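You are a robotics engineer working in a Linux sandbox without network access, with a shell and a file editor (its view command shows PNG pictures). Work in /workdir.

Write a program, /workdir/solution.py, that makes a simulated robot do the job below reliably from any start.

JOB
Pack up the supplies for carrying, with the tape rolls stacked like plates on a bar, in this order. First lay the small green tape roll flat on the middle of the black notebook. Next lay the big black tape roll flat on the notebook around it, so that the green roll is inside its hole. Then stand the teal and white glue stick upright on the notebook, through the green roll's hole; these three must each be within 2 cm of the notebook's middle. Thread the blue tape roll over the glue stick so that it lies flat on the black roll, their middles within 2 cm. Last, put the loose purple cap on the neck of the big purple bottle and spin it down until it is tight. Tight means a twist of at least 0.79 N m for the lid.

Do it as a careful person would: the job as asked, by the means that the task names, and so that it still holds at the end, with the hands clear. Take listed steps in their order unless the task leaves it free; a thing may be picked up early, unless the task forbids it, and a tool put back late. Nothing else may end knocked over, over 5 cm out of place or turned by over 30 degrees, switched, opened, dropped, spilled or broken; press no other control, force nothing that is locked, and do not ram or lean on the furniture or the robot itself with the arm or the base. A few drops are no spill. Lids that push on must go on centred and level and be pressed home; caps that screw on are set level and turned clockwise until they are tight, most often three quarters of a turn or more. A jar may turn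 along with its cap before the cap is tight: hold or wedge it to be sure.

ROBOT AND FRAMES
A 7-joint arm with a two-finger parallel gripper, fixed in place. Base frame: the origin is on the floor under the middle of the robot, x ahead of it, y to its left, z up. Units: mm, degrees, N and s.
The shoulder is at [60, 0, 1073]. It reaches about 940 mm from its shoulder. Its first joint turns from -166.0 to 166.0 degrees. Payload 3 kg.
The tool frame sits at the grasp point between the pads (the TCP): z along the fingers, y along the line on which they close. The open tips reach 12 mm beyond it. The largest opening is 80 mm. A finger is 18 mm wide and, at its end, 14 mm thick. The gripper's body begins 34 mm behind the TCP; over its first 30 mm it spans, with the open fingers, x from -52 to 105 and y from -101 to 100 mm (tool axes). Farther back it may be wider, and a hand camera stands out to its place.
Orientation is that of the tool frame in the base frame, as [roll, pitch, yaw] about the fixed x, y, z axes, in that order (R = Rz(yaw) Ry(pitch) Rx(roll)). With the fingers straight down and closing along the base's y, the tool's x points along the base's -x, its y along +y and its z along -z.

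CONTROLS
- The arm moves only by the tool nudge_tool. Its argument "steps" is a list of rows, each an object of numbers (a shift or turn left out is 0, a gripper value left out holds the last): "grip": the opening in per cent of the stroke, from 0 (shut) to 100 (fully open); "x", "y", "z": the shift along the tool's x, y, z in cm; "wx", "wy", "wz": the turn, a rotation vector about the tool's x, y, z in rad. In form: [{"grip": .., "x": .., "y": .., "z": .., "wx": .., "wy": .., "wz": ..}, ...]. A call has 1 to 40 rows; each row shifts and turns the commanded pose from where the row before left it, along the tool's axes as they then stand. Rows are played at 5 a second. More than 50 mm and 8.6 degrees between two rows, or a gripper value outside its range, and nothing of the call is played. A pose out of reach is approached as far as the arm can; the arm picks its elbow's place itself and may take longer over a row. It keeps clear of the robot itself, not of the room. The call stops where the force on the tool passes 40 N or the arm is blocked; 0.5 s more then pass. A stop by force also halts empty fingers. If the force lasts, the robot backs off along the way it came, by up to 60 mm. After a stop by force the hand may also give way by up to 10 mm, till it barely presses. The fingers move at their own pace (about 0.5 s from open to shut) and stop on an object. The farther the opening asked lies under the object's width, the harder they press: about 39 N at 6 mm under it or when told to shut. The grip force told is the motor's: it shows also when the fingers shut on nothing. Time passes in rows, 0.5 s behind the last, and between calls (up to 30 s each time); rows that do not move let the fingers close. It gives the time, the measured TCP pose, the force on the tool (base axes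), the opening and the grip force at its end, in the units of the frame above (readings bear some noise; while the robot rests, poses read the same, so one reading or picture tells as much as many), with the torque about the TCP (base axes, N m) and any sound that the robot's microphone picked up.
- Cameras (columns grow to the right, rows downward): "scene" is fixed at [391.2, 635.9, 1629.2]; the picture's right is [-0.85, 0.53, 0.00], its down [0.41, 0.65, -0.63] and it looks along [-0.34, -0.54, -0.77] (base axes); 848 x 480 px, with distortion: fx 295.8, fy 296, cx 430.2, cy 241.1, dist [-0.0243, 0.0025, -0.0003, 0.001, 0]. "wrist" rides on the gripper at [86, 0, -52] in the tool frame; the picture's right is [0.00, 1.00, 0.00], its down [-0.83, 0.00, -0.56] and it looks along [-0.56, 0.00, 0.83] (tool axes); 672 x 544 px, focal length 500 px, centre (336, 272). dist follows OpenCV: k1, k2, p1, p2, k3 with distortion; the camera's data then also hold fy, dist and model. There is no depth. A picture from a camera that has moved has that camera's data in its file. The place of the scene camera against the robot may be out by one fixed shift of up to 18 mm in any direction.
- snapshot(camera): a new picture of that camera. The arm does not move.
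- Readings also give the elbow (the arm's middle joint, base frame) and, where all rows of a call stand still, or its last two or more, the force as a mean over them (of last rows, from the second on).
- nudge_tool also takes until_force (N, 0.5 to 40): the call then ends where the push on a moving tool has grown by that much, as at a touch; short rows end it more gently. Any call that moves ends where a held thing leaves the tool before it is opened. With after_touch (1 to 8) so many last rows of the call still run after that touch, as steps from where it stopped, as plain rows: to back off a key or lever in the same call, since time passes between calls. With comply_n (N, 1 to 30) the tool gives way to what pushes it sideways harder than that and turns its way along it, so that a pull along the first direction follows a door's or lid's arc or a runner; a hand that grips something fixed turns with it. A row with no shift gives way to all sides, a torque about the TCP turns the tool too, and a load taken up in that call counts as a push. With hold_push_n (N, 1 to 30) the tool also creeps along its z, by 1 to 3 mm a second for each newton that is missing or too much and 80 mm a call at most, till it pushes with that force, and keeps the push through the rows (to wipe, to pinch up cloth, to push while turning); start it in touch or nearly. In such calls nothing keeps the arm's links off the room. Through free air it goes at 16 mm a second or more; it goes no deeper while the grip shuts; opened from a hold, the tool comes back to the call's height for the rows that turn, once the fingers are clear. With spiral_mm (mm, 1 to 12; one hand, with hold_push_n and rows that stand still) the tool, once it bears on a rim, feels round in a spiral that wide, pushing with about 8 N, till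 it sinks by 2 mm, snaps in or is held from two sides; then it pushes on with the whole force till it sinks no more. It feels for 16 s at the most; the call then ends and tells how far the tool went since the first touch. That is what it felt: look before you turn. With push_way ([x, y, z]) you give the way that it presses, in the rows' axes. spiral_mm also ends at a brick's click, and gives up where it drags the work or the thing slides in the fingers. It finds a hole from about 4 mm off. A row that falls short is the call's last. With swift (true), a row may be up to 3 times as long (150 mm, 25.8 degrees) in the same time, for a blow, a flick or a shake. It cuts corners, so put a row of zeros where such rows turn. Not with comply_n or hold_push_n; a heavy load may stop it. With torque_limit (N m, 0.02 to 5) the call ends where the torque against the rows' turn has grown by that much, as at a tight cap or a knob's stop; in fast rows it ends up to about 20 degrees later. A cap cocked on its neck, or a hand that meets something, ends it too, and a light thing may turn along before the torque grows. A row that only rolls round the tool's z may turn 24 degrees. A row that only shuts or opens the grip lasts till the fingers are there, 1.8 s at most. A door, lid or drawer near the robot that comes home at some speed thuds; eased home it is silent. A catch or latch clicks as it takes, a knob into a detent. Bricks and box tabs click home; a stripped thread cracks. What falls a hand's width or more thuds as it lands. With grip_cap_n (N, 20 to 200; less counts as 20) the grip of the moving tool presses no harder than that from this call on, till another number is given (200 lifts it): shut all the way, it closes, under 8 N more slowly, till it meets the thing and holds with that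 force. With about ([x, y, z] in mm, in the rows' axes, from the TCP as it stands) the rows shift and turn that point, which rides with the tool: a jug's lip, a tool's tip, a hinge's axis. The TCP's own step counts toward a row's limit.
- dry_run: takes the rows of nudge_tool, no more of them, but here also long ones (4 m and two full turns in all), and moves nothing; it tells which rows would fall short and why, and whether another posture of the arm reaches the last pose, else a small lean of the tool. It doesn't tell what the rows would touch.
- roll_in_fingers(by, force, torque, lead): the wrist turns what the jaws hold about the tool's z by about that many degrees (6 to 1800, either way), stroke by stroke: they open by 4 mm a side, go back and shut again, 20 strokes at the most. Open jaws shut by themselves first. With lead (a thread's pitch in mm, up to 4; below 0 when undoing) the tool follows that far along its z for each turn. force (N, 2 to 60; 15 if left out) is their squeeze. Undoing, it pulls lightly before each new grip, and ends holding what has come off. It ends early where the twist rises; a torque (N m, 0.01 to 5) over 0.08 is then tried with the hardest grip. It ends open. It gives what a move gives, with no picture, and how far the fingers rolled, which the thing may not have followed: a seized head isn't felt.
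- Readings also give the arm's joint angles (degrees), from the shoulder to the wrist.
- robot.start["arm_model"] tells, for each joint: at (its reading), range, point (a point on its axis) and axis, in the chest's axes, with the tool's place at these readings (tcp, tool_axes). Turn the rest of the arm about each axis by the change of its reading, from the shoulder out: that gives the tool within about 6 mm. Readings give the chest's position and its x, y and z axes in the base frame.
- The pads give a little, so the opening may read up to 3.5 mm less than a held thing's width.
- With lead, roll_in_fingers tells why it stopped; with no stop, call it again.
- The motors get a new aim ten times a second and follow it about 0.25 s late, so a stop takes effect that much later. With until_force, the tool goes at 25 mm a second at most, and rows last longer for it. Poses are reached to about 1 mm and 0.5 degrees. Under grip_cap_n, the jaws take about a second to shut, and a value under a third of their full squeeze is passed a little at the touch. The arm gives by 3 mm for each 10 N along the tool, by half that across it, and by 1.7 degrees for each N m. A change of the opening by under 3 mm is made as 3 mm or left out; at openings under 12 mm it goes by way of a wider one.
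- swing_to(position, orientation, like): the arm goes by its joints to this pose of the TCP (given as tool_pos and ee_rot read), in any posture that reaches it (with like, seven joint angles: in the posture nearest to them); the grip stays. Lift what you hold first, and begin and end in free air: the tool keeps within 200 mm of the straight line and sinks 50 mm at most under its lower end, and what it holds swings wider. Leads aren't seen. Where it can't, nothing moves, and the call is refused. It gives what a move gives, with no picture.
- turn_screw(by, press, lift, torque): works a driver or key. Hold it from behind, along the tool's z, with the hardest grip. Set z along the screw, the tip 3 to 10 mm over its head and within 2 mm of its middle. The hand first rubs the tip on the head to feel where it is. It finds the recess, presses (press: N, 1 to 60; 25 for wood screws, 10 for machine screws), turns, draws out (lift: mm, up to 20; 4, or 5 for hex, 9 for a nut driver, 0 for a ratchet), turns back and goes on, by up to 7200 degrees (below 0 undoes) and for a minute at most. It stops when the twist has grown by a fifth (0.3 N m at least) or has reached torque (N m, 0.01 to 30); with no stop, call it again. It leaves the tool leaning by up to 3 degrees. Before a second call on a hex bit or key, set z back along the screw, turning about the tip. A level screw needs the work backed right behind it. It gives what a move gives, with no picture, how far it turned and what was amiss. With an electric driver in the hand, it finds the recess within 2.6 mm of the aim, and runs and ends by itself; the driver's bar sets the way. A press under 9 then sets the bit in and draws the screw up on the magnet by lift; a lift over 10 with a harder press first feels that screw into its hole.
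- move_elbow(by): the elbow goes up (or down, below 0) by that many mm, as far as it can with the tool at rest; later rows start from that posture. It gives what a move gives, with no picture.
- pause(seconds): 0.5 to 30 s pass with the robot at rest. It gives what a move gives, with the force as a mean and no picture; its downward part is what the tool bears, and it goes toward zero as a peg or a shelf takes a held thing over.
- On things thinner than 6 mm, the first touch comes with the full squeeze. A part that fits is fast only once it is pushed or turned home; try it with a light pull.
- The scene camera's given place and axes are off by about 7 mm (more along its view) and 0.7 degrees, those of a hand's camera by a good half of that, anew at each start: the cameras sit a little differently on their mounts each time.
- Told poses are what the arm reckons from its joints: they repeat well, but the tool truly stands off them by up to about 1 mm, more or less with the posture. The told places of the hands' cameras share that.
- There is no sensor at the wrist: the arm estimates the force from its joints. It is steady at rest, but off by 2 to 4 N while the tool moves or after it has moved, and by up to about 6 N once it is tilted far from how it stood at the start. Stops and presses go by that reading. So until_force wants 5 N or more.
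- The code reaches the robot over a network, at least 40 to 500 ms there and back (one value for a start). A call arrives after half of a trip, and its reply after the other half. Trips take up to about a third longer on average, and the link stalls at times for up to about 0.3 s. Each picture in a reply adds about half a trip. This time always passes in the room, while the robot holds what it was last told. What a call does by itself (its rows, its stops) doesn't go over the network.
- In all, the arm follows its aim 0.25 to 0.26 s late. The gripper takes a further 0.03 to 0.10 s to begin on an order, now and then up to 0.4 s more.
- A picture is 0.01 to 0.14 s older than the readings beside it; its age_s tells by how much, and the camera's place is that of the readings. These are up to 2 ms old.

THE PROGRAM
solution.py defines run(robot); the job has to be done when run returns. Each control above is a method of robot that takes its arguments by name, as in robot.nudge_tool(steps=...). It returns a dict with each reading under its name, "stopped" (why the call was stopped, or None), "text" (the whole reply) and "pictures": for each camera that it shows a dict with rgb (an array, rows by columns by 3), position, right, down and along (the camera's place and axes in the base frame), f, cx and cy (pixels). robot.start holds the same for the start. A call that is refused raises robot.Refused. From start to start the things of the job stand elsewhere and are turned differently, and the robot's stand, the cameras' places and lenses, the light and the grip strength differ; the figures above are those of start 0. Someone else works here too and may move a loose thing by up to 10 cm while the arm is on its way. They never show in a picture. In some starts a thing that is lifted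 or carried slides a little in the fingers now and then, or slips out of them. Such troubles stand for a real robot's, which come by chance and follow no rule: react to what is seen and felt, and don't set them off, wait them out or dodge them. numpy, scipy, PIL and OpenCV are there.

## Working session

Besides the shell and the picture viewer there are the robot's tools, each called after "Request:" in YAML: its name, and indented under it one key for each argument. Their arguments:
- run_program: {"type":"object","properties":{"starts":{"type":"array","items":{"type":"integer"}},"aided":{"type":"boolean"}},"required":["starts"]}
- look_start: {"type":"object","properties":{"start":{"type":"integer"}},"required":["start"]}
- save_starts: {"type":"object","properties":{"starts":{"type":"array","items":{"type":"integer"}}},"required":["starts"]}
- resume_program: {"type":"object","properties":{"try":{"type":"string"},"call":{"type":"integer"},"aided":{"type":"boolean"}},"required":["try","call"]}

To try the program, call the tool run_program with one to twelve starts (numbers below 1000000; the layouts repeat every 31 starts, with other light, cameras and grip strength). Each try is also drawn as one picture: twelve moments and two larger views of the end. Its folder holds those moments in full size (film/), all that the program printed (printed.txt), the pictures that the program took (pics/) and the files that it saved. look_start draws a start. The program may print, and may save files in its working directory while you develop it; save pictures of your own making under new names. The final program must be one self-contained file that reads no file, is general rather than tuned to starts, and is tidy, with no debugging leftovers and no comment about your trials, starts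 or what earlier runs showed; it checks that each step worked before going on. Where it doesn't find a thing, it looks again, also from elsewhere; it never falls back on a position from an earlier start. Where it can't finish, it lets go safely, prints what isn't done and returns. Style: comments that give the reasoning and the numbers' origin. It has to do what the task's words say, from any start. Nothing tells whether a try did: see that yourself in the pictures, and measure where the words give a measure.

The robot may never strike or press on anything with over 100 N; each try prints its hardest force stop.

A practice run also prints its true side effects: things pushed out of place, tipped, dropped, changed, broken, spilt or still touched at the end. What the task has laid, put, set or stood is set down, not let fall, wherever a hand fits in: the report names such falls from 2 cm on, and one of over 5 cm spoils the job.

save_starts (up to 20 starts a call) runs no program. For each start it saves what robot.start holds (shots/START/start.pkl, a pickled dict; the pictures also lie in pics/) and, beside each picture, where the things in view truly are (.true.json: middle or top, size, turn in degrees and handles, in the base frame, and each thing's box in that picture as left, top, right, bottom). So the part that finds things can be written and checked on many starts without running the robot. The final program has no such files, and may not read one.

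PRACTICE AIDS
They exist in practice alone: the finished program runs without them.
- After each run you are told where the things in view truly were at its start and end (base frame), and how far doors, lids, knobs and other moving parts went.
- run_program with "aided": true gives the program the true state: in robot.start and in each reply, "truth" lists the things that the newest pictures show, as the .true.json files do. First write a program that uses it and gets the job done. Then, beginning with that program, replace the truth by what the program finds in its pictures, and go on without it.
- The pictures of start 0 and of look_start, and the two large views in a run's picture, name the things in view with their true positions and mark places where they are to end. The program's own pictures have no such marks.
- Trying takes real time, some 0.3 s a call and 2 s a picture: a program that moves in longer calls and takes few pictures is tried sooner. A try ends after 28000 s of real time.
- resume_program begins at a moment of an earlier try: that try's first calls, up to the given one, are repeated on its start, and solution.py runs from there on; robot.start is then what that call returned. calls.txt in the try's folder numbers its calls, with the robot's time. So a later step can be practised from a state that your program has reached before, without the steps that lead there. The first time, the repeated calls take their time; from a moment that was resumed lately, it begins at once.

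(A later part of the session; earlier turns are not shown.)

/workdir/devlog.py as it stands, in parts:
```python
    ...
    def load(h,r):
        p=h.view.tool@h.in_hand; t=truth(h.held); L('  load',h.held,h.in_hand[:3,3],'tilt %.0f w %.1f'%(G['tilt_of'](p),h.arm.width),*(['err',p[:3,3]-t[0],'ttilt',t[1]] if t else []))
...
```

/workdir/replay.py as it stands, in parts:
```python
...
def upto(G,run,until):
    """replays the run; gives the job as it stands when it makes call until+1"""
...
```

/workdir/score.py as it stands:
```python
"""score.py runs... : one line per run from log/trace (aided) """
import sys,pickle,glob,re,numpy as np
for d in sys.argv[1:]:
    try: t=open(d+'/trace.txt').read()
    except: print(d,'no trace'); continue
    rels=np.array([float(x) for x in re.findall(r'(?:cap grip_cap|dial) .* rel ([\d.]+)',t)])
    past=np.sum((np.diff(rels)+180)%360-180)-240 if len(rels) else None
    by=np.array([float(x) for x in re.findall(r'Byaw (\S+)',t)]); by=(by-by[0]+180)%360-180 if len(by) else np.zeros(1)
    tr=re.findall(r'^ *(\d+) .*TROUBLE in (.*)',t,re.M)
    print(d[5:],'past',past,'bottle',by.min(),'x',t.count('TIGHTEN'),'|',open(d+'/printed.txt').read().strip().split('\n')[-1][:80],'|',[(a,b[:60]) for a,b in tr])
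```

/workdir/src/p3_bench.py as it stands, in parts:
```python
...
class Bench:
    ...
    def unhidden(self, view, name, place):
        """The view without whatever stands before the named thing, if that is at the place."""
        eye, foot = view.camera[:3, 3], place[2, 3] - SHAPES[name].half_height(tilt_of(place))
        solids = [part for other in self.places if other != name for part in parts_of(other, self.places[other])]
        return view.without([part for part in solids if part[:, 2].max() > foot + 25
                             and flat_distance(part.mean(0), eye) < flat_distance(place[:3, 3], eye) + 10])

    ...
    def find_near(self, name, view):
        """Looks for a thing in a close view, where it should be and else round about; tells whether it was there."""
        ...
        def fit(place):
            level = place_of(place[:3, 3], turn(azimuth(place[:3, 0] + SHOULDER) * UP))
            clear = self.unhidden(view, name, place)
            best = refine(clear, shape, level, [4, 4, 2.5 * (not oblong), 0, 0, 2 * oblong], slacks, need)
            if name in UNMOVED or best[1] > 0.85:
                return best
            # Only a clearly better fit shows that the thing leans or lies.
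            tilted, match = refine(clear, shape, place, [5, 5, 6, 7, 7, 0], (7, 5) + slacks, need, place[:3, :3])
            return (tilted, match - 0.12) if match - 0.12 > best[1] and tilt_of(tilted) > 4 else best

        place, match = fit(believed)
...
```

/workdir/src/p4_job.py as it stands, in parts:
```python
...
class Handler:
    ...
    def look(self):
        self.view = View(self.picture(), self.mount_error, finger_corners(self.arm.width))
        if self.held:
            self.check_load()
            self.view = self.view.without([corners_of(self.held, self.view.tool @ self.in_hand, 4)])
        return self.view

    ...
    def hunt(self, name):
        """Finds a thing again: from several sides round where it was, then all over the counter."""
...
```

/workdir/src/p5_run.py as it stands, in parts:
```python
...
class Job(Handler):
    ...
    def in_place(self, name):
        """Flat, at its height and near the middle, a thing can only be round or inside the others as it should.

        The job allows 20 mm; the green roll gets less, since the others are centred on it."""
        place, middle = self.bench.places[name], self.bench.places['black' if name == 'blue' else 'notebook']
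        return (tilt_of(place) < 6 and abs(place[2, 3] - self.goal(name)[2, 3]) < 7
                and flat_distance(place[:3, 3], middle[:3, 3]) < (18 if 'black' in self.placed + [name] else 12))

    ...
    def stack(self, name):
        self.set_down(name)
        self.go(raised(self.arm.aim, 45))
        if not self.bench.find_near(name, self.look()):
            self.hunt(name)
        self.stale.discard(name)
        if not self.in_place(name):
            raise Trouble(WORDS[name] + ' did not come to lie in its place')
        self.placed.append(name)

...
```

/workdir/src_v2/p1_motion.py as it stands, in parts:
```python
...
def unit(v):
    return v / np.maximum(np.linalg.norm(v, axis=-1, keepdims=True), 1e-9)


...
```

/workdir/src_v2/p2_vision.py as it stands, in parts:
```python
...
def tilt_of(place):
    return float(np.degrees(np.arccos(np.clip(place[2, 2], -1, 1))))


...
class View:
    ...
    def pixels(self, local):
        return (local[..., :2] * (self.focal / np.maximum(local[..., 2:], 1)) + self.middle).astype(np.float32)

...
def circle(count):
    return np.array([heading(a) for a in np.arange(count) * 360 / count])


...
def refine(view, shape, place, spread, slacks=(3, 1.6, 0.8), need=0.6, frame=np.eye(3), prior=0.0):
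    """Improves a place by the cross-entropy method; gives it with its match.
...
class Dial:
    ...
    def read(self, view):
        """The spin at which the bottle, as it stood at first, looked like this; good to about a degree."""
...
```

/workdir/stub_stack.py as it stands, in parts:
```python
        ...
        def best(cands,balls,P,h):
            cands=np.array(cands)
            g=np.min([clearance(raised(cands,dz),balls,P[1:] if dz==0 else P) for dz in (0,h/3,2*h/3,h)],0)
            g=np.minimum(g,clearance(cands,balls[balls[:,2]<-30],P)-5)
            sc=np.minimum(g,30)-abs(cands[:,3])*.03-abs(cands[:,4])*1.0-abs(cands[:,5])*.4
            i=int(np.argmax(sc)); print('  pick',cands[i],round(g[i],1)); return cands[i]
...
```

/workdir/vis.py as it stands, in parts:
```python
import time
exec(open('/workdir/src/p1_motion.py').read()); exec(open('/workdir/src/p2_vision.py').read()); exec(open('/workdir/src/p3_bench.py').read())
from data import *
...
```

```bash
cd /workdir && ls runs | tail -30; ls runs/053* ; cat replay.py; grep -n "" runs/053*32*/trace.txt | sed -n 60,130p
```

```text
045_start16
045_start18
045_start9
046_start12
047_start36
048_start36
049_start36
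050_start16
051_start16
052_start20
052_start21
052_start22
052_start23
052_start47
053_start25
053_start26
053_start27
053_start28
053_start29
053_start30
053_start31
053_start32
053_start33
053_start34
053_start38
053_start39
054_start38
055_start38
056_start38
057_start38
runs/053_start25:
calls.txt
film
film.png
log.pkl
pics
printed.txt
solution.py
trace.txt

runs/053_start26:
calls.txt
film
film.png
log.pkl
pics
printed.txt
solution.py
trace.txt

runs/053_start27:
calls.txt
film
film.png
log.pkl
pics
printed.txt
solution.py
trace.txt

runs/053_start28:
calls.txt
film
film.png
log.pkl
pics
printed.txt
solution.py
trace.txt

runs/053_start29:
calls.txt
film
film.png
log.pkl
pics
printed.txt
solution.py
trace.txt

runs/053_start30:
calls.txt
film
film.png
log.pkl
pics
printed.txt
solution.py
trace.txt

runs/053_start31:
calls.txt
film
film.png
log.pkl
pics
printed.txt
solution.py
trace.txt

runs/053_start32:
calls.txt
film
film.png
log.pkl
pics
printed.txt
solution.py
trace.txt

runs/053_start33:
calls.txt
film
film.png
log.pkl
pics
printed.txt
solution.py
trace.txt

runs/053_start34:
calls.txt
film
film.png
log.pkl
pics
printed.txt
solution.py
trace.txt

runs/053_start38:
calls.txt
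film
film.png
log.pkl
pics
printed.txt
solution.py
trace.txt

runs/053_start39:
calls.txt
film
film.png
log.pkl
pics
printed.txt
solution.py
trace.txt
import pickle,glob,sys,numpy as np
sys.path.insert(0,'/workdir')
np.set_printoptions(precision=1,suppress=True,linewidth=170)
class Stop(Exception): pass
class Fake:
    class Refused(Exception): pass
    def __init__(s,run,until=10**9):
        s.L=pickle.load(open(run+'/log.pkl','rb')); s.start=s.L[0][2]; s.i=0; s.until=until
    def __getattr__(s,name):
        def f(**k):
            if s.i>=s.until or s.i+1>=len(s.L): raise Stop()
            n,kk,r=s.L[s.i+1]
            if n!=name:
                if name=='swing_to': raise s.Refused()
                raise Stop('diverged at %d: %s vs %s'%(s.i+1,name,n))
            s.i+=1; return r
        return f
def load(run=None):
    G={}; src=open(run+'/solution.py').read().split('# ---- development only')[0] if run else ''.join(open(f).read() for f in sorted(glob.glob('/workdir/src/p[0-9]_*.py')))
    exec(src,G); return G
def upto(G,run,until):
    """replays the run; gives the job as it stands when it makes call until+1"""
    r=Fake(run,until); S={}; i0=G['Job'].__init__
    def init(j,rb): i0(j,rb); S['job']=j
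    G['Job'].__init__=init
    try: G['run'](r)
    except Stop as e: print('stopped',r.i,e)
    G['Job'].__init__=i0
    return S['job'],r
60:  88  111.0   see glue True [526.6 194.8 958.6] tilt 0 m 0.82 sh 1.00 lvl 910.1 err [ 0.6 -0.2  0.6] ttilt 0
61:  93  116.9   load glue [-0.1  0.  23.5] tilt 0 w 24.1 err [ 0.7  0.5 -0. ] ttilt 0
62:  94  119.1 travel [ 513.7  329.9 1067.1   24.    -0.1    0.3] elbow 3
63:  95  119.1   load glue [-0.1  0.  23.5] tilt 0 w 24.1 err [0.6 0.9 0.1] ttilt 0
64:  95  119.1   see green True [462.  359.7 932.6] tilt 0 m 0.89 sh 0.86 lvl 910.1 err [ 1.  -0.3  0.6] ttilt 0
65:  96  120.8 travel [ 462.   359.7 1067.1   18.2   -0.1    0.3] elbow -1
66:  97  120.8   load glue [-0.1  0.  23.5] tilt 0 w 24.1 err [0.6 0.2 0.3] ttilt 0
67:  97  120.8   see green True [461.8 359.9 932.6] tilt 0 m 0.90 sh 0.62 lvl 910.1 err [ 0.8 -0.1  0.6] ttilt 0
68:  98  121.8 place glue [461.8 360.  995.1  18.1  -0.1   0.3] gap 44
69:  99  123.2 touch 63.2 z 1058.3 [-4.3, -1.8, -1.3]
70: 101  125.4 travel [ 513.7  330.  1067.1   24.    -0.1    0.3] elbow 2
71: 102  125.4   load glue [-0.1  0.  23.5] tilt 1 w 24.1 err [0.4 0.3 0.3] ttilt 0
72: 102  125.4   see green True [462.2 359.7 932.6] tilt 0 m 0.88 sh 0.86 lvl 910.1 err [ 1.2 -0.3  0.6] ttilt 0
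73: 103  127.0 travel [ 462.2  359.8 1067.1   18.2   -0.1    0.3] elbow -1
74: 104  127.0   load glue [-0.1  0.  23.5] tilt 0 w 24.1 err [ 0.3  0.  -0.1] ttilt 0
75: 104  127.0   see green True [462.1 359.7 932.6] tilt 0 m 0.89 sh 0.61 lvl 910.1 err [ 1.1 -0.3  0.6] ttilt 0
76: 105  128.0 place glue [462.1 359.8 995.1  18.2  -0.1   0.3] gap 44
77: 106  132.6 touch -0.2 z 994.9 [-3.5, -1.0, 3.3]
78: 106  132.6 LET_GO
79: 110  136.6   see glue True [468.1 376.4 984.1] tilt 32 m 0.76 sh 1.00 lvl 910.1 err [ 7.1 17.4 13.1] ttilt 0
80: 110  136.6 TROUBLE in stack the glue stick did not come to lie in its place
81: 110  136.6 RECOVER
82: 112  140.8 TAKE glue
83: 112  140.8 grasp glue [ 463.4  365.  1004.1   25.3    0.    -3.6] gap 21
84: 114  143.2 travel [ 463.4  365.  1086.1   25.3    0.    -3.6] elbow -2
85: 116  144.0   see glue True [461.9 359.1 971.6] tilt 0 m 0.58 sh 1.00 lvl 910.1 err [0.9 0.1 0.6] ttilt 0
86: 117  145.0 grasp glue [461.9 359.1 995.1  18.2   0.    0. ] gap 12
87: 119  147.1 travel [ 461.9  359.1 1077.1   18.2    0.     0. ] elbow -1
88: 121  147.8   see glue True [461.8 359.  971.6] tilt 0 m 0.59 sh 1.00 lvl 910.1 err [ 0.8 -0.   0.6] ttilt 0
89: 123  149.0   see glue True [461.4 358.5 971.6] tilt 0 m 0.58 sh 1.00 lvl 910.1 err [ 0.4 -0.5  0.6] ttilt 0
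90: 128  154.9   load glue [ 0.7  0.  24.3] tilt 0 w 24.1 err [ 0.  -0.5  0.2] ttilt 0
91: 129  156.6 PUT_BACK
92: 130  158.7 travel [ 527.1  195.2 1054.9   13.3   -0.1   -0.2] elbow -6
93: 132  164.0 touch 0.0 z 982.9 [-3.2, -0.5, 3.5]
94: 132  164.0 LET_GO
95: 134  166.7 HUNT black
96: 135  169.2 travel [ 387.9  293.2 1167.5    0.     0.     0. ] elbow 4
97: 136  169.2   see black True [462.4 358.6 947.1] tilt 0 m 0.65 sh 1.00 lvl 910.1 err [ 1.4 -0.4  0.1] ttilt 0
98: 136  169.2 HUNT glue
99: 137  171.7 travel [ 435.5  156.4 1179.     0.     0.     0. ] elbow -23
100: 138  171.7   see glue True [528.3 195.  958.6] tilt 0 m 0.81 sh 1.00 lvl 910.1 err [ 1.3 -1.   0.6] ttilt 0
101: 138  171.7 TAKE glue
102: 138  171.7 grasp glue [528.3 195.  982.1   1.4   0.    0. ] gap 53
103: 140  175.0 travel [ 528.3  195.  1064.1    1.4    0.     0. ] elbow -5
104: 142  175.8   see glue True [527.8 195.3 958.6] tilt 0 m 0.78 sh 1.00 lvl 910.1 err [ 0.8 -0.7  0.6] ttilt 0
105: 144  177.0   see glue True [527.3 195.7 958.6] tilt 0 m 0.80 sh 1.00 lvl 910.1 err [ 0.3 -0.3  0.6] ttilt 0
106: 149  182.9   load glue [ 0.2  0.  24.1] tilt 0 w 23.8 err [-0.5  0.3  0.2] ttilt 0
107: 150  184.9 travel [ 506.8  319.6 1067.7   12.4    0.1   -0.4] elbow -0
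108: 151  184.9   load glue [ 0.2  0.  24.1] tilt 0 w 23.8 err [-0.2  0.6 -0.4] ttilt 0
109: 151  184.9   see green True [461.9 359.4 932.6] tilt 0 m 0.90 sh 0.87 lvl 910.1 err [ 0.9 -0.6  0.6] ttilt 0
110: 152  186.7 travel [ 462.   359.5 1067.7   18.2    0.1   -0.4] elbow 1
111: 153  186.7   load glue [ 0.2  0.  24.1] tilt 0 w 23.8 err [ 0.6  0.6 -0.2] ttilt 0
112: 153  186.7   see green True [462.  360.1 932.6] tilt 0 m 0.90 sh 0.62 lvl 910.1 err [1.  0.1 0.6] ttilt 0
113: 154  187.7 place glue [462.  360.2 995.7  18.1   0.1  -0.4] gap 44
114: 155  192.3 touch -0.2 z 995.5 [-4.5, 1.0, 0.8]
115: 155  192.3 LET_GO
116: 159  195.9   see glue True [462.8 360.8 971.6] tilt 0 m 0.58 sh 1.00 lvl 910.1 err [ 0.8 -0.2  0.6] ttilt 0
117: 159  195.9 TAKE blue
118: 159  195.9 grasp blue [798.   69.5 931.4  18.6   0.    0. ] gap 48
119: 161  203.5 travel [ 798.    69.5 1035.1   18.6    0.     0. ] elbow 18
120: 163  204.2   see blue True [818.   29.3 922.8] tilt 0 m 0.99 sh 1.00 lvl 910.3 err [ 1.  -0.7  0.8] ttilt 0
121: 165  205.6   see blue True [817.6  29.8 922.7] tilt 0 m 0.99 sh 0.53 lvl 910.2 err [ 0.6 -0.2  0.7] ttilt 0
122: 170  210.6   load blue [  1.9 -47.8   8.5] tilt 1 w 15.6 err [-1.2 -2.7  0.3] ttilt 0
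123: 171  214.8 travel [ 494.9  352.4 1064.1   33.    -0.1    0. ] elbow -1
124: 172  214.8   load blue [  1.9 -47.8   8.5] tilt 0 w 15.6 err [ 1.  -2.5  0.6] ttilt 0
125: 172  214.8   see glue True [462.8 360.6 971.7] tilt 0 m 0.62 sh 1.00 lvl 910.2 err [ 0.8 -0.4  0.7] ttilt 0
126: 173  216.4 travel [ 409.4  379.9 1064.1   24.6   -0.1    0. ] elbow 4
127: 174  216.4   load blue [  1.9 -47.8   8.5] tilt 0 w 15.6 err [ 1.4 -2.  -0.1] ttilt 0
128: 175  217.3 place blue [409.4 379.9 992.1  24.6  -0.1   0. ] gap 37
129: 176  221.9 touch 0.0 z 992.1 [-3.9, -2.5, 0.5]
130: 176  221.9 LET_GO
```

```bash
cd /workdir && cat > tg5.py <<'E'
import sys,cv2,numpy as np,replay
run=sys.argv[1]; call=int(sys.argv[2]); name=sys.argv[3]
G=replay.load(run); job,r=replay.upto(G,run,call-1)
print(job.bench.places[name][:3,3])
N=replay.load()
pic=r.L[call][2]['pictures']['wrist']
v=N['View'](pic,job.mount_error,N['finger_corners'](r.L[call][2]['width']))
b=N['Bench'].__new__(N['Bench']); b.__dict__.update(job.bench.__dict__); b.places=dict(b.places)
bel=b.places[name]
print(b.find_near(name,v), b.places[name][:3,3], N['tilt_of'](b.places[name]))
img=pic['rgb'][:,:,::-1].copy(); S=2
img=cv2.resize(img,None,fx=S,fy=S)
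for pl,col in((bel,(0,255,0)),(b.places[name],(0,0,255))):
    sh=N['SHAPES'][name]; loc=np.linalg.inv(v.camera)@pl; eye=-loc[:3,:3].T@loc[:3,3]
    cl=b.unhidden(v,name,pl)
    print(N['outline_match'](cl,sh,pl[None],1,.45))
    for c,p,o,f,s in sh.edges:
        shows=(eye@f.T>np.sum(p*f,1))!=(eye@s.T>np.sum(p*s,1))
        for u in v.pixels(N['apply'](loc,p[shows])): cv2.circle(img,(int(u[0]*S),int(u[1]*S)),2,col,-1)
cv2.imwrite('tmp.png',img)
E
python3 tg5.py runs/053_start32 110 glue
```

```text
Trouble: the green tape roll is not properly in the hand
stopped 109 
[461.  359.3 971.4]Traceback (most recent call last):
  File "/workdir/tg5.py", line 7, in <module>
    v=N['View'](pic,job.mount_error,N['finger_corners'](r.L[call][2]['width']))
                                                        ~~~~~~~~~~~~^^^^^^^^^
KeyError: 'width'
```

View /workdir/tmp.png

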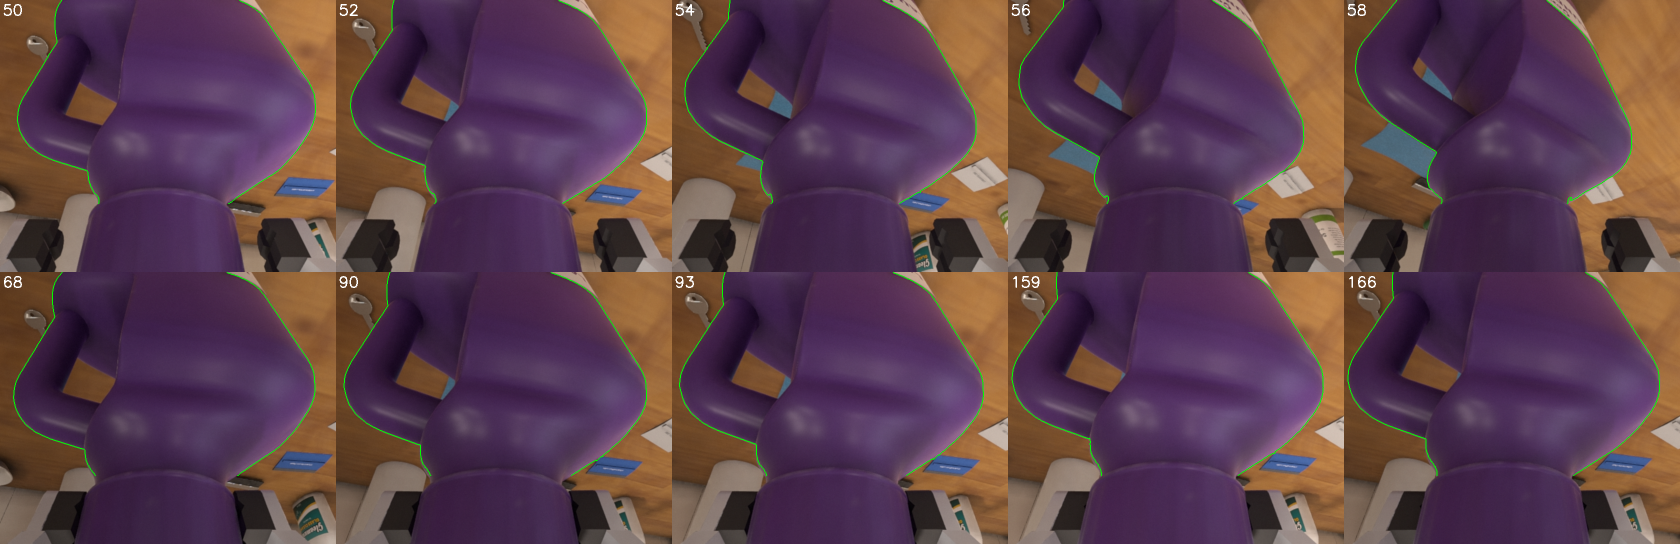

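```bash
cd /workdir && sed -i "s/r.L\[call\]\[2\]\['width'\]/job.arm.width/" tg5.py && python3 tg5.py runs/053_start32 110 glue
```

```text
Trouble: the green tape roll is not properly in the hand
stopped 109 
[461.  359.3 971.4]
True [468.1 376.4 984.1] 31.556319178180445
(array([0.3]), array([1.]))
(array([0.7]), array([1.]))
```

View /workdir/tmp.png

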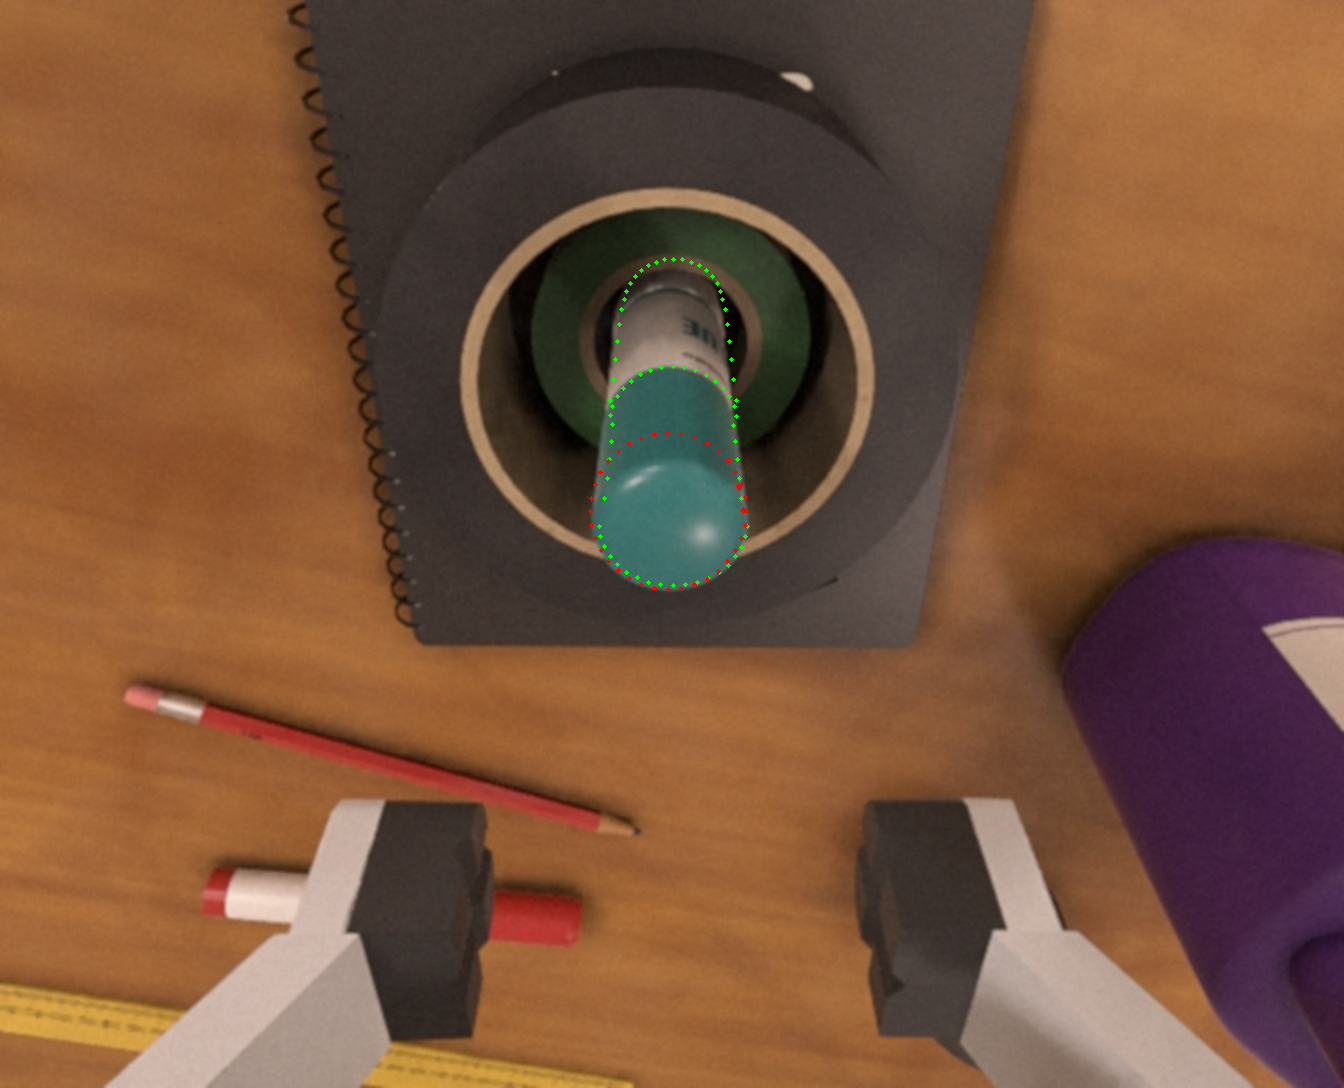

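```bash
cd /workdir && python3 - <<'E'
import re
p='src/p3_bench.py'; s=open(p).read()
old="""            # Only a clearly better fit shows that the thing leans or lies.
            tilted, match = refine(clear, shape, place, [5, 5, 6, 7, 7, 0], (7, 5) + slacks, need, place[:3, :3])
            return (tilted, match - 0.12) if match - 0.12 > best[1] and tilt_of(tilted) > 4 else best
"""
new="""            # Only a clearly better fit shows that the thing leans or lies. One that points at the camera shows
            # nothing: seen so, a thing without a hole is a mere disc, which fits the top of an upright one too.
            tilted, match = refine(clear, shape, place, [5, 5, 6, 7, 7, 0], (7, 5) + slacks, need, place[:3, :3])
            disc = not shape.hole and abs(unit(view.camera[:3, 3] - tilted[:3, 3]) @ tilted[:3, 2]) > 0.98
            return (tilted, match - 0.12) if match - 0.12 > best[1] and tilt_of(tilted) > 4 and not disc else best
"""
assert old in s; open(p,'w').write(s.replace(old,new))
p='src/p5_run.py'; s=open(p).read()
old="""        if not self.bench.find_near(name, self.look()):
            self.hunt(name)
        self.stale.discard(name)
"""
new="""        if not (self.bench.find_near(name, self.look()) and self.in_place(name)):
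            self.hunt(name)
        self.stale.discard(name)
"""
assert old in s; open(p,'w').write(s.replace(old,new))
E
python3 tg5.py runs/053_start32 110 glue; ./build.sh dev; cat mode.txt
```

```text
Trouble: the green tape roll is not properly in the hand
stopped 109 
[461.  359.3 971.4]
True [462.  359.  971.6] 0.0
(array([0.3]), array([1.]))
(array([0.5]), array([1.]))
1331 solution.py
```

Request:
run_program:
  starts: [81,66,75,90,91,63,64,69,62,67,70,73]
  aided: true

```text
start 81: the program ran to its end; ended at 882 s after 615 calls; force stops 5, the hardest at 40 N; side effects: none; picture: runs/058_start81/film.png
truly, at the start (base frame, mm): insulating tape middle [274.0, 514.0, 919.0], turned -124.0 degrees; notebook middle [571.0, 346.0, 916.0], turned 29.0 degrees; duct tape middle [855.0, 363.0, 934.0], turned -149.0 degrees; glue stick middle [430.0, 290.0, 958.0], turned -68.0 degrees; masking tape middle [750.0, 63.0, 922.0], turned -36.0 degrees; laundry detergent middle [238.0, 745.0, 1051.0], turned -34.0 degrees
truly, at the end (base frame, mm): insulating tape middle [574.0, 348.0, 932.0], turned -152.0 degrees; notebook middle [571.0, 346.0, 916.0], turned 29.0 degrees; duct tape middle [576.0, 348.0, 947.0], turned -115.0 degrees; glue stick middle [575.0, 348.0, 971.0], turned -68.0 degrees; masking tape middle [579.0, 339.0, 983.0], turned 3.0 degrees; laundry detergent middle [237.0, 746.0, 1051.0], turned -36.0 degrees; pencil middle [658.0, 488.0, 914.0], turned 127.0 degrees; marker pen middle [700.0, 544.0, 919.0], turned 142.0 degrees; tape measure middle [517.0, 643.0, 943.0], turned 115.0 degrees
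truly, parts that move: tool drawer slides from 0 (shut) to 420 (open) mm: 0 at the start, 0 to 0 on the way, 0 at the end; kettle lid turns from 0 (shut) to 82 (open) degrees: -0 at the start, -0 to -0 on the way, -0 at the end; kettle switch turns from 0 (shut) to 14 (open) degrees: 0 at the start, 0 to 0 on the way, 0 at the end; tape drawer slides from 0 (shut) to 420 (open) mm: 0 at the start, 0 to 0 on the way, 0 at the end
Trouble: the green tape roll does not go down to its place
Trouble: the cap is not tight yet
Done.

start 66: the program ran to its end; ended at 620 s after 420 calls; force stops 0; side effects: none; picture: runs/058_start66/film.png
truly, at the start (base frame, mm): insulating tape middle [338.0, 214.0, 919.0], turned 38.0 degrees; notebook middle [544.0, 191.0, 916.0], turned 45.0 degrees; duct tape middle [678.0, 32.0, 934.0], turned 41.0 degrees; glue stick middle [409.0, 86.0, 958.0], turned 34.0 degrees; masking tape middle [731.0, -157.0, 922.0], turned 86.0 degrees; laundry detergent middle [569.0, 527.0, 1051.0], turned 123.0 degrees
truly, at the end (base frame, mm): insulating tape middle [544.0, 193.0, 932.0], turned 60.0 degrees; notebook middle [544.0, 191.0, 916.0], turned 45.0 degrees; duct tape middle [543.0, 195.0, 947.0], turned 64.0 degrees; glue stick middle [544.0, 193.0, 971.0], turned 72.0 degrees; masking tape middle [536.0, 198.0, 983.0], turned 123.0 degrees; laundry detergent middle [566.0, 527.0, 1051.0], turned 123.0 degrees; pencil middle [658.0, 276.0, 914.0], turned 127.0 degrees; tape measure middle [516.0, 431.0, 943.0], turned 115.0 degrees; marker pen middle [700.0, 332.0, 919.0], turned 142.0 degrees; lid middle [566.0, 527.0, 1177.0], turned 119.0 degrees; door key middle [404.0, 520.0, 911.0], turned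 75.0 degrees; ruler middle [813.0, 389.0, 911.0], turned 133.0 degrees
truly, parts that move: tool drawer slides from 0 (shut) to 420 (open) mm: 0 at the start, 0 to 0 on the way, 0 at the end; kettle switch turns from 0 (shut) to 14 (open) degrees: 0 at the start, 0 to 0 on the way, 0 at the end
Done.

start 75: the program ran to its end; ended at 545 s after 359 calls; force stops 1, the hardest at 40 N; side effects: none; picture: runs/058_start75/film.png
truly, at the start (base frame, mm): insulating tape middle [228.0, 512.0, 919.0], turned 19.0 degrees; notebook middle [465.0, 397.0, 916.0], turned 76.0 degrees; duct tape middle [735.0, 254.0, 934.0], turned -137.0 degrees; glue stick middle [571.0, 223.0, 958.0], turned 41.0 degrees; masking tape middle [792.0, 25.0, 922.0], turned -20.0 degrees; laundry detergent middle [320.0, 687.0, 1051.0], turned 126.0 degrees
truly, at the end (base frame, mm): insulating tape middle [469.0, 399.0, 932.0], turned 31.0 degrees; notebook middle [465.0, 397.0, 916.0], turned 76.0 degrees; duct tape middle [470.0, 401.0, 947.0], turned -45.0 degrees; glue stick middle [469.0, 399.0, 971.0], turned 65.0 degrees; masking tape middle [481.0, 398.0, 983.0], turned 39.0 degrees; laundry detergent middle [319.0, 685.0, 1051.0], turned 125.0 degrees; lid middle [319.0, 685.0, 1177.0], turned 167.0 degrees; pencil middle [622.0, 523.0, 914.0], turned 127.0 degrees; tape measure middle [481.0, 679.0, 943.0], turned 115.0 degrees
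truly, parts that move: tool drawer slides from 0 (shut) to 420 (open) mm: 0 at the start, 0 to 0 on the way, 0 at the end; kettle switch turns from 0 (shut) to 14 (open) degrees: 0 at the start, 0 to 0 on the way, 0 at the end; kettle lid turns from 0 (shut) to 82 (open) degrees: -0 at the start, -0 to -0 on the way, -0 at the end; tape drawer slides from 0 (shut) to 420 (open) mm: 0 at the start, 0 to 0 on the way, 0 at the end
Done.

start 90: the program ran to its end; ended at 539 s after 325 calls; force stops 0; side effects: none; picture: runs/058_start90/film.png
truly, at the start (base frame, mm): insulating tape middle [221.0, 446.0, 919.0], turned 58.0 degrees; notebook middle [455.0, 307.0, 916.0], turned 122.0 degrees; duct tape middle [752.0, 275.0, 934.0], turned 120.0 degrees; glue stick middle [593.0, 153.0, 958.0], turned 172.0 degrees; masking tape middle [839.0, 66.0, 922.0], turned -149.0 degrees; laundry detergent middle [361.0, 544.0, 1051.0], turned 45.0 degrees
truly, at the end (base frame, mm): insulating tape middle [456.0, 308.0, 932.0], turned 34.0 degrees; notebook middle [455.0, 307.0, 916.0], turned 122.0 degrees; duct tape middle [456.0, 308.0, 947.0], turned 157.0 degrees; glue stick middle [456.0, 308.0, 971.0], turned -164.0 degrees; masking tape middle [448.0, 310.0, 983.0], turned -113.0 degrees; laundry detergent middle [361.0, 544.0, 1051.0], turned 45.0 degrees; pencil middle [622.0, 453.0, 914.0], turned 127.0 degrees
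truly, parts that move: tool drawer slides from 0 (shut) to 420 (open) mm: 0 at the start, 0 to 0 on the way, 0 at the end; kettle lid turns from 0 (shut) to 82 (open) degrees: -0 at the start, -0 to -0 on the way, -0 at the end; kettle switch turns from 0 (shut) to 14 (open) degrees: 0 at the start, 0 to 0 on the way, 0 at the end
Done.

start 91: the program ran to its end; ended at 490 s after 335 calls; force stops 0; side effects: none; picture: runs/058_start91/film.png
truly, at the start (base frame, mm): insulating tape middle [338.0, 335.0, 919.0], turned 61.0 degrees; notebook middle [497.0, 296.0, 916.0], turned 130.0 degrees; duct tape middle [823.0, 325.0, 934.0], turned -28.0 degrees; glue stick middle [599.0, 129.0, 958.0], turned 167.0 degrees; masking tape middle [759.0, -7.0, 922.0], turned 177.0 degrees; laundry detergent middle [417.0, 461.0, 1051.0], turned -125.0 degrees
truly, at the end (base frame, mm): insulating tape middle [495.0, 300.0, 932.0], turned 24.0 degrees; notebook middle [497.0, 296.0, 916.0], turned 130.0 degrees; duct tape middle [497.0, 300.0, 947.0], turned -9.0 degrees; glue stick middle [494.0, 301.0, 971.0], turned -133.0 degrees; masking tape middle [502.0, 294.0, 983.0], turned -159.0 degrees; laundry detergent middle [418.0, 461.0, 1051.0], turned -124.0 degrees; pencil middle [621.0, 426.0, 914.0], turned 99.0 degrees; tape measure middle [517.0, 573.0, 943.0], turned 115.0 degrees
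truly, parts that move: kettle switch turns from 0 (shut) to 14 (open) degrees: 0 at the start, 0 to 0 on the way, 0 at the end; tool drawer slides from 0 (shut) to 420 (open) mm: 0 at the start, 0 to 0 on the way, 0 at the end; tape drawer slides from 0 (shut) to 420 (open) mm: 0 at the start, 0 to 0 on the way, 0 at the end
Trouble: stopped in row 7: the held thing left the tool; the commanded pose is now the measured one
Done.

start 63: the program ran to its end; ended at 522 s after 362 calls; force stops 0; side effects: none; picture: runs/058_start63/film.png
truly, at the start (base frame, mm): insulating tape middle [168.0, 478.0, 919.0], turned -134.0 degrees; notebook middle [463.0, 357.0, 916.0], turned 149.0 degrees; duct tape middle [769.0, 321.0, 934.0], turned 165.0 degrees; glue stick middle [526.0, 195.0, 958.0], turned -96.0 degrees; masking tape middle [817.0, 30.0, 922.0], turned -175.0 degrees; laundry detergent middle [349.0, 572.0, 1051.0], turned -51.0 degrees
truly, at the end (base frame, mm): insulating tape middle [459.0, 357.0, 932.0], turned -158.0 degrees; notebook middle [463.0, 357.0, 916.0], turned 149.0 degrees; duct tape middle [461.0, 357.0, 947.0], turned -174.0 degrees; glue stick middle [460.0, 357.0, 971.0], turned -57.0 degrees; masking tape middle [450.0, 359.0, 983.0], turned -124.0 degrees; laundry detergent middle [350.0, 567.0, 1051.0], turned -50.0 degrees; pencil middle [622.0, 452.0, 914.0], turned 127.0 degrees; tape measure middle [481.0, 608.0, 943.0], turned 115.0 degrees; marker pen middle [665.0, 509.0, 919.0], turned 142.0 degrees
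truly, parts that move: tool drawer slides from 0 (shut) to 420 (open) mm: 0 at the start, 0 to 0 on the way, 0 at the end; kettle switch turns from 0 (shut) to 14 (open) degrees: 0 at the start, 0 to 0 on the way, 0 at the end; kettle lid turns from 0 (shut) to 82 (open) degrees: -0 at the start, -0 to -0 on the way, -0 at the end; tape drawer slides from 0 (shut) to 420 (open) mm: 0 at the start, 0 to 0 on the way, 0 at the end
Trouble: stopped in row 5: the held thing left the tool; the commanded pose is now the measured one
Trouble: the glue stick slid in the fingers
Done.

start 64: the program did not end by itself; ended at 54 s after 27 calls; force stops 0; side effects: none; picture: runs/058_start64/film.png
truly, at the start (base frame, mm): insulating tape middle [505.0, 420.0, 919.0], turned -73.0 degrees; notebook middle [652.0, 215.0, 916.0], turned 137.0 degrees; duct tape middle [824.0, 329.0, 934.0], turned -169.0 degrees; glue stick middle [438.0, 286.0, 958.0], turned -156.0 degrees; masking tape middle [782.0, 37.0, 922.0], turned -89.0 degrees; laundry detergent middle [325.0, 483.0, 1051.0], turned -110.0 degrees
truly, at the end (base frame, mm): insulating tape middle [505.0, 420.0, 919.0], turned -73.0 degrees; notebook middle [652.0, 215.0, 916.0], turned 137.0 degrees; duct tape middle [824.0, 329.0, 934.0], turned -169.0 degrees; glue stick middle [438.0, 286.0, 958.0], turned -156.0 degrees; masking tape middle [782.0, 37.0, 922.0], turned -89.0 degrees; laundry detergent middle [325.0, 483.0, 1051.0], turned -110.0 degrees

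start 69: the program ran to its end; ended at 476 s after 326 calls; force stops 0; side effects: none; picture: runs/058_start69/film.png
truly, at the start (base frame, mm): insulating tape middle [214.0, 469.0, 919.0], turned 92.0 degrees; notebook middle [483.0, 303.0, 916.0], turned 61.0 degrees; duct tape middle [833.0, 61.0, 934.0], turned -147.0 degrees; glue stick middle [535.0, 140.0, 958.0], turned -129.0 degrees; masking tape middle [711.0, 166.0, 922.0], turned 77.0 degrees; laundry detergent middle [361.0, 544.0, 1051.0], turned 45.0 degrees
truly, at the end (base frame, mm): insulating tape middle [480.0, 307.0, 932.0], turned 69.0 degrees; notebook middle [483.0, 303.0, 916.0], turned 61.0 degrees; duct tape middle [478.0, 310.0, 947.0], turned -123.0 degrees; glue stick middle [480.0, 308.0, 971.0], turned -93.0 degrees; masking tape middle [475.0, 300.0, 983.0], turned 30.0 degrees; laundry detergent middle [359.0, 545.0, 1051.0], turned 45.0 degrees; lid middle [359.0, 545.0, 1177.0], turned 141.0 degrees; pencil middle [622.0, 452.0, 914.0], turned 127.0 degrees; tape measure middle [481.0, 608.0, 943.0], turned 115.0 degrees
truly, parts that move: tool drawer slides from 0 (shut) to 420 (open) mm: 0 at the start, 0 to 0 on the way, 0 at the end; kettle switch turns from 0 (shut) to 14 (open) degrees: 0 at the start, 0 to 0 on the way, 0 at the end; kettle lid turns from 0 (shut) to 82 (open) degrees: -0 at the start, -0 to -0 on the way, -0 at the end; tape drawer slides from 0 (shut) to 420 (open) mm: 0 at the start, 0 to 0 on the way, 0 at the end
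Done.

start 62: the program ran to its end; ended at 628 s after 367 calls; force stops 0; side effects: none; picture: runs/058_start62/film.png
truly, at the start (base frame, mm): insulating tape middle [561.0, 507.0, 919.0], turned 53.0 degrees; notebook middle [494.0, 353.0, 916.0], turned 45.0 degrees; duct tape middle [720.0, 127.0, 934.0], turned -78.0 degrees; glue stick middle [837.0, 267.0, 958.0], turned 46.0 degrees; masking tape middle [889.0, 30.0, 922.0], turned -123.0 degrees; laundry detergent middle [342.0, 543.0, 1051.0], turned -14.0 degrees
truly, at the end (base frame, mm): insulating tape middle [498.0, 356.0, 932.0], turned -10.0 degrees; notebook middle [494.0, 353.0, 916.0], turned 45.0 degrees; duct tape middle [498.0, 356.0, 947.0], turned -42.0 degrees; glue stick middle [498.0, 357.0, 971.0], turned 59.0 degrees; masking tape middle [488.0, 358.0, 983.0], turned -117.0 degrees; laundry detergent middle [340.0, 543.0, 1051.0], turned -14.0 degrees; lid middle [340.0, 543.0, 1177.0], turned -120.0 degrees
truly, parts that move: kettle switch turns from 0 (shut) to 14 (open) degrees: 0 at the start, 0 to 0 on the way, 0 at the end; kettle lid turns from 0 (shut) to 82 (open) degrees: -0 at the start, -0 to -0 on the way, -0 at the end; tool drawer slides from 0 (shut) to 420 (open) mm: 0 at the start, 0 to 0 on the way, 0 at the end; tape drawer slides from 0 (shut) to 420 (open) mm: 0 at the start, 0 to 0 on the way, 0 at the end
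Trouble: stopped in row 4: the held thing left the tool; the commanded pose is now the measured one
Trouble: stopped in row 4: the held thing left the tool; the commanded pose is now the measured one
Done.

start 67: the program ran to its end; ended at 500 s after 354 calls; force stops 1, the hardest at 40 N; side effects: none; picture: runs/058_start67/film.png
truly, at the start (base frame, mm): insulating tape middle [364.0, 483.0, 919.0], turned -10.0 degrees; notebook middle [544.0, 408.0, 916.0], turned 121.0 degrees; duct tape middle [774.0, 356.0, 934.0], turned 119.0 degrees; glue stick middle [577.0, 256.0, 958.0], turned -21.0 degrees; masking tape middle [793.0, 156.0, 922.0], turned 121.0 degrees; laundry detergent middle [431.0, 615.0, 1051.0], turned 45.0 degrees
truly, at the end (base frame, mm): insulating tape middle [538.0, 410.0, 932.0], turned -21.0 degrees; notebook middle [544.0, 408.0, 916.0], turned 121.0 degrees; duct tape middle [537.0, 412.0, 947.0], turned 119.0 degrees; glue stick middle [538.0, 412.0, 971.0], turned -10.0 degrees; masking tape middle [531.0, 417.0, 983.0], turned 147.0 degrees; laundry detergent middle [432.0, 617.0, 1051.0], turned 45.0 degrees; lid middle [432.0, 617.0, 1177.0], turned 130.0 degrees; pencil middle [693.0, 523.0, 914.0], turned 127.0 degrees; tape measure middle [552.0, 679.0, 943.0], turned 115.0 degrees; marker pen middle [735.0, 580.0, 919.0], turned 142.0 degrees
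truly, parts that move: tool drawer slides from 0 (shut) to 420 (open) mm: 0 at the start, 0 to 0 on the way, 0 at the end; tape drawer slides from 0 (shut) to 420 (open) mm: 0 at the start, 0 to 0 on the way, 0 at the end
Done.

start 70: the program ran to its end; ended at 621 s after 367 calls; force stops 0; side effects: none; picture: runs/058_start70/film.png
truly, at the start (base frame, mm): insulating tape middle [219.0, 358.0, 919.0], turned 140.0 degrees; notebook middle [427.0, 294.0, 916.0], turned -31.0 degrees; duct tape middle [776.0, 321.0, 934.0], turned -102.0 degrees; glue stick middle [537.0, 118.0, 958.0], turned -64.0 degrees; masking tape middle [661.0, -29.0, 922.0], turned 135.0 degrees; laundry detergent middle [188.0, 677.0, 1051.0], turned -51.0 degrees
truly, at the end (base frame, mm): insulating tape middle [430.0, 292.0, 932.0], turned 116.0 degrees; notebook middle [427.0, 294.0, 916.0], turned -31.0 degrees; duct tape middle [428.0, 294.0, 947.0], turned -79.0 degrees; glue stick middle [430.0, 293.0, 971.0], turned -25.0 degrees; masking tape middle [435.0, 284.0, 983.0], turned 176.0 degrees; laundry detergent middle [189.0, 674.0, 1051.0], turned -51.0 degrees; pencil middle [587.0, 417.0, 914.0], turned 127.0 degrees; tape measure middle [446.0, 573.0, 943.0], turned 115.0 degrees
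truly, parts that move: tool drawer slides from 0 (shut) to 420 (open) mm: 0 at the start, 0 to 0 on the way, 0 at the end; kettle lid turns from 0 (shut) to 82 (open) degrees: -0 at the start, -0 to -0 on the way, -0 at the end; kettle switch turns from 0 (shut) to 14 (open) degrees: 0 at the start, 0 to 0 on the way, 0 at the end; tape drawer slides from 0 (shut) to 420 (open) mm: 0 at the start, 0 to 0 on the way, 0 at the end
Trouble: stopped in row 5: the held thing left the tool; the commanded pose is now the measured one
Done.

start 73: the program ran to its end; ended at 511 s after 336 calls; force stops 0; side effects: none; picture: runs/058_start73/film.png
truly, at the start (base frame, mm): insulating tape middle [379.0, 288.0, 919.0], turned -106.0 degrees; notebook middle [494.0, 391.0, 916.0], turned -140.0 degrees; duct tape middle [643.0, 201.0, 934.0], turned -141.0 degrees; glue stick middle [571.0, 87.0, 958.0], turned -117.0 degrees; masking tape middle [798.0, 5.0, 922.0], turned -32.0 degrees; laundry detergent middle [313.0, 605.0, 1051.0], turned -26.0 degrees
truly, at the end (base frame, mm): insulating tape middle [496.0, 388.0, 932.0], turned -152.0 degrees; notebook middle [494.0, 391.0, 916.0], turned -140.0 degrees; duct tape middle [497.0, 385.0, 947.0], turned -117.0 degrees; glue stick middle [496.0, 390.0, 971.0], turned -81.0 degrees; masking tape middle [487.0, 391.0, 983.0], turned 15.0 degrees; laundry detergent middle [316.0, 605.0, 1051.0], turned -27.0 degrees; lid middle [316.0, 605.0, 1177.0], turned 167.0 degrees; pencil middle [622.0, 452.0, 914.0], turned 127.0 degrees; tape measure middle [481.0, 608.0, 943.0], turned 115.0 degrees; marker pen middle [665.0, 509.0, 919.0], turned 142.0 degrees
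truly, parts that move: kettle switch turns from 0 (shut) to 14 (open) degrees: 0 at the start, 0 to 0 on the way, 0 at the end; kettle lid turns from 0 (shut) to 82 (open) degrees: -0 at the start, -0 to -0 on the way, -0 at the end
Done.
```

```bash
cd /workdir; python3 score.py runs/058_*; cat runs/058_start64/printed.txt; cat runs/058_start64/trace.txt; tail -5 runs/058_start64/calls.txt
```

```text
058_start62 past 22.0 bottle -25.0 x 4 | Done. | [('36', 'take stopped in row 4: the held thing left the tool; the com'), ('115', 'travel stopped in row 4: the held thing left the tool; the c')]
058_start63 past 22.0 bottle -25.0 x 4 | Done. | [('58', 'travel stopped in row 5: the held thing left the tool; the c'), ('94', 'take the glue stick slid in the fingers')]
058_start64 past None bottle 0.0 x 0 |  | []
058_start66 past 22.0 bottle -24.0 x 4 | Done. | []
058_start67 past 22.0 bottle -26.0 x 4 | Done. | []
058_start69 past 24.0 bottle -26.0 x 4 | Done. | []
058_start70 past 23.0 bottle -18.0 x 4 | Done. | [('79', 'travel stopped in row 5: the held thing left the tool; the c')]
058_start73 past 22.0 bottle -25.0 x 4 | Done. | []
058_start75 past 20.0 bottle -18.0 x 5 | Done. | []
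058_start81 past 20.0 bottle -28.0 x 12 | Done. | [('42', 'set_down the green tape roll does not go down to its place'), ('478', 'screw_down the cap is not tight yet')]
058_start90 past 24.0 bottle -26.0 x 4 | Done. | []
058_start91 past 22.0 bottle -17.0 x 4 | Done. | [('59', 'travel stopped in row 7: the held thing left the tool; the c')]
  15   18.1 sweep 7 elbow -0 [95.2, -20.7, -0.1, 93.7, 0.1, 108.8, -0.1]
  25   31.3 sweep 5 elbow 1 [-37.1, 5.0, -3.2, 73.3, 0.3, 103.7, -0.2]
  25   31.3   see black True [822.4 323.4 934. ] tilt 0 m 0.00 sh 0.00 lvl 910.0 err [-1.6 -5.6  0. ] ttilt 0
  25   31.3   see blue True [781.   32.6 922.5] tilt 0 m 0.00 sh 0.00 lvl 910.0 err [-1.  -4.4  0.5] ttilt 0
  25   31.3 sweep 0 elbow 1 [-37.1, 5.0, -3.2, 73.3, 0.3, 103.7, -0.2]
  25   31.3   see notebook True [651.9 212.2 912.3] tilt 0 m 0.00 sh 0.00 lvl 905.8 err [-0.1 -2.8 -3.7] ttilt 0
  25   31.3   see green True [508.3 416.8 915.3] tilt 0 m 0.00 sh 0.00 lvl 905.8 err [ 3.3 -3.2 -3.7] ttilt 0
  25   31.3   see black True [825.8 325.2 929.8] tilt 0 m 0.00 sh 0.00 lvl 905.8 err [ 1.8 -3.8 -4.2] ttilt 0
  25   31.3   see glue True [442.4 282.6 954.3] tilt 0 m 0.00 sh 0.00 lvl 905.8 err [ 4.4 -3.4 -3.7] ttilt 0
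  25   31.3   see blue True [783.2  33.9 918.3] tilt 0 m 0.00 sh 0.00 lvl 905.8 err [ 1.2 -3.1 -3.7] ttilt 0
  25   31.3   see mouth True [ 329.   484.2 1158.3] tilt 0 m 0.00 sh 0.00 lvl 905.8 err [ 4.   1.2 -4.2] ttilt 0
  25   31.3   see cap True [215.9 535.9 925.8] tilt 0 m 0.00 sh 0.00 lvl 905.8 err [ 3.9 -1.1 -4.2] ttilt 0
  25   31.3 survey [ 5.5 -2.7 -1.7] 905.8076169524011
  25   31.3 TAKE green
  25   31.3 grasp green [508.3 416.8 922.8  65.1  -0.  -16. ] gap 21
22 29.1 s swing_to
23 29.4 s snapshot
24 31.3 s swing_to
25 31.6 s snapshot
26 53.7 s nudge_tool
```

```bash
cd /workdir && ls runs/058_start64 runs/058_start64/pics | head -40; cat dev.py | head -60
```

```text
runs/058_start64:
calls.txt
film
film.png
pics
printed.txt
solution.py
trace.txt

runs/058_start64/pics:
000_scene.json
000_scene.png
000_wrist.json
000_wrist.png
003_wrist.json
003_wrist.png
006_wrist.json
006_wrist.png
008_wrist.json
008_wrist.png
010_wrist.json
010_wrist.png
013_wrist.json
013_wrist.png
015_wrist.json
015_wrist.png
019_wrist.json
019_wrist.png
021_wrist.json
021_wrist.png
024_wrist.json
024_wrist.png
026_wrist.json
026_wrist.png
029_wrist.json
029_wrist.png
031_wrist.json
031_wrist.png
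import pickle, numpy as np, time
np.set_printoptions(precision=1,suppress=True,linewidth=170)
class Spy:
    """logs all calls and replies (with truth when aided)"""
    def __init__(s,robot):
        s._r=robot; s.start=robot.start; s.Refused=robot.Refused; s.log=[('start',{},robot.start)]; s.T={}; s.upd(robot.start); s.tag=''; s.verbose=False
    def upd(s,r):
        for t in r.get('truth',[]) or []: s.T[t['name']]=t
    def __getattr__(s,name):
        def f(**k):
            r=getattr(s._r,name)(**k); s.upd(r); r2=dict(r); r2['tag']=s.tag; r2['T']=dict(s.T); s.log.append((name,k,r2))
            if s.verbose and 'tool_pos' in r: print('   #%d'%(len(s.log)-1),r['time'],r['tool_pos'],r['ee_rot'],'F',r['ft_force'],'Tz',r['ft_torque'][2],'w',r['width'],(r['stopped'] or '')[:70],[k for k in r if 'reach' in k or 'sound' in k or 'hear' in k] or '')
            return r
        return f
    def save(s): pickle.dump(s.log,open('log.pkl','wb'))
NAMES={'green':'insulating tape','black':'duct tape','blue':'masking tape','glue':'glue stick','notebook':'notebook','bottle':'laundry detergent','cap':'lid'}
```

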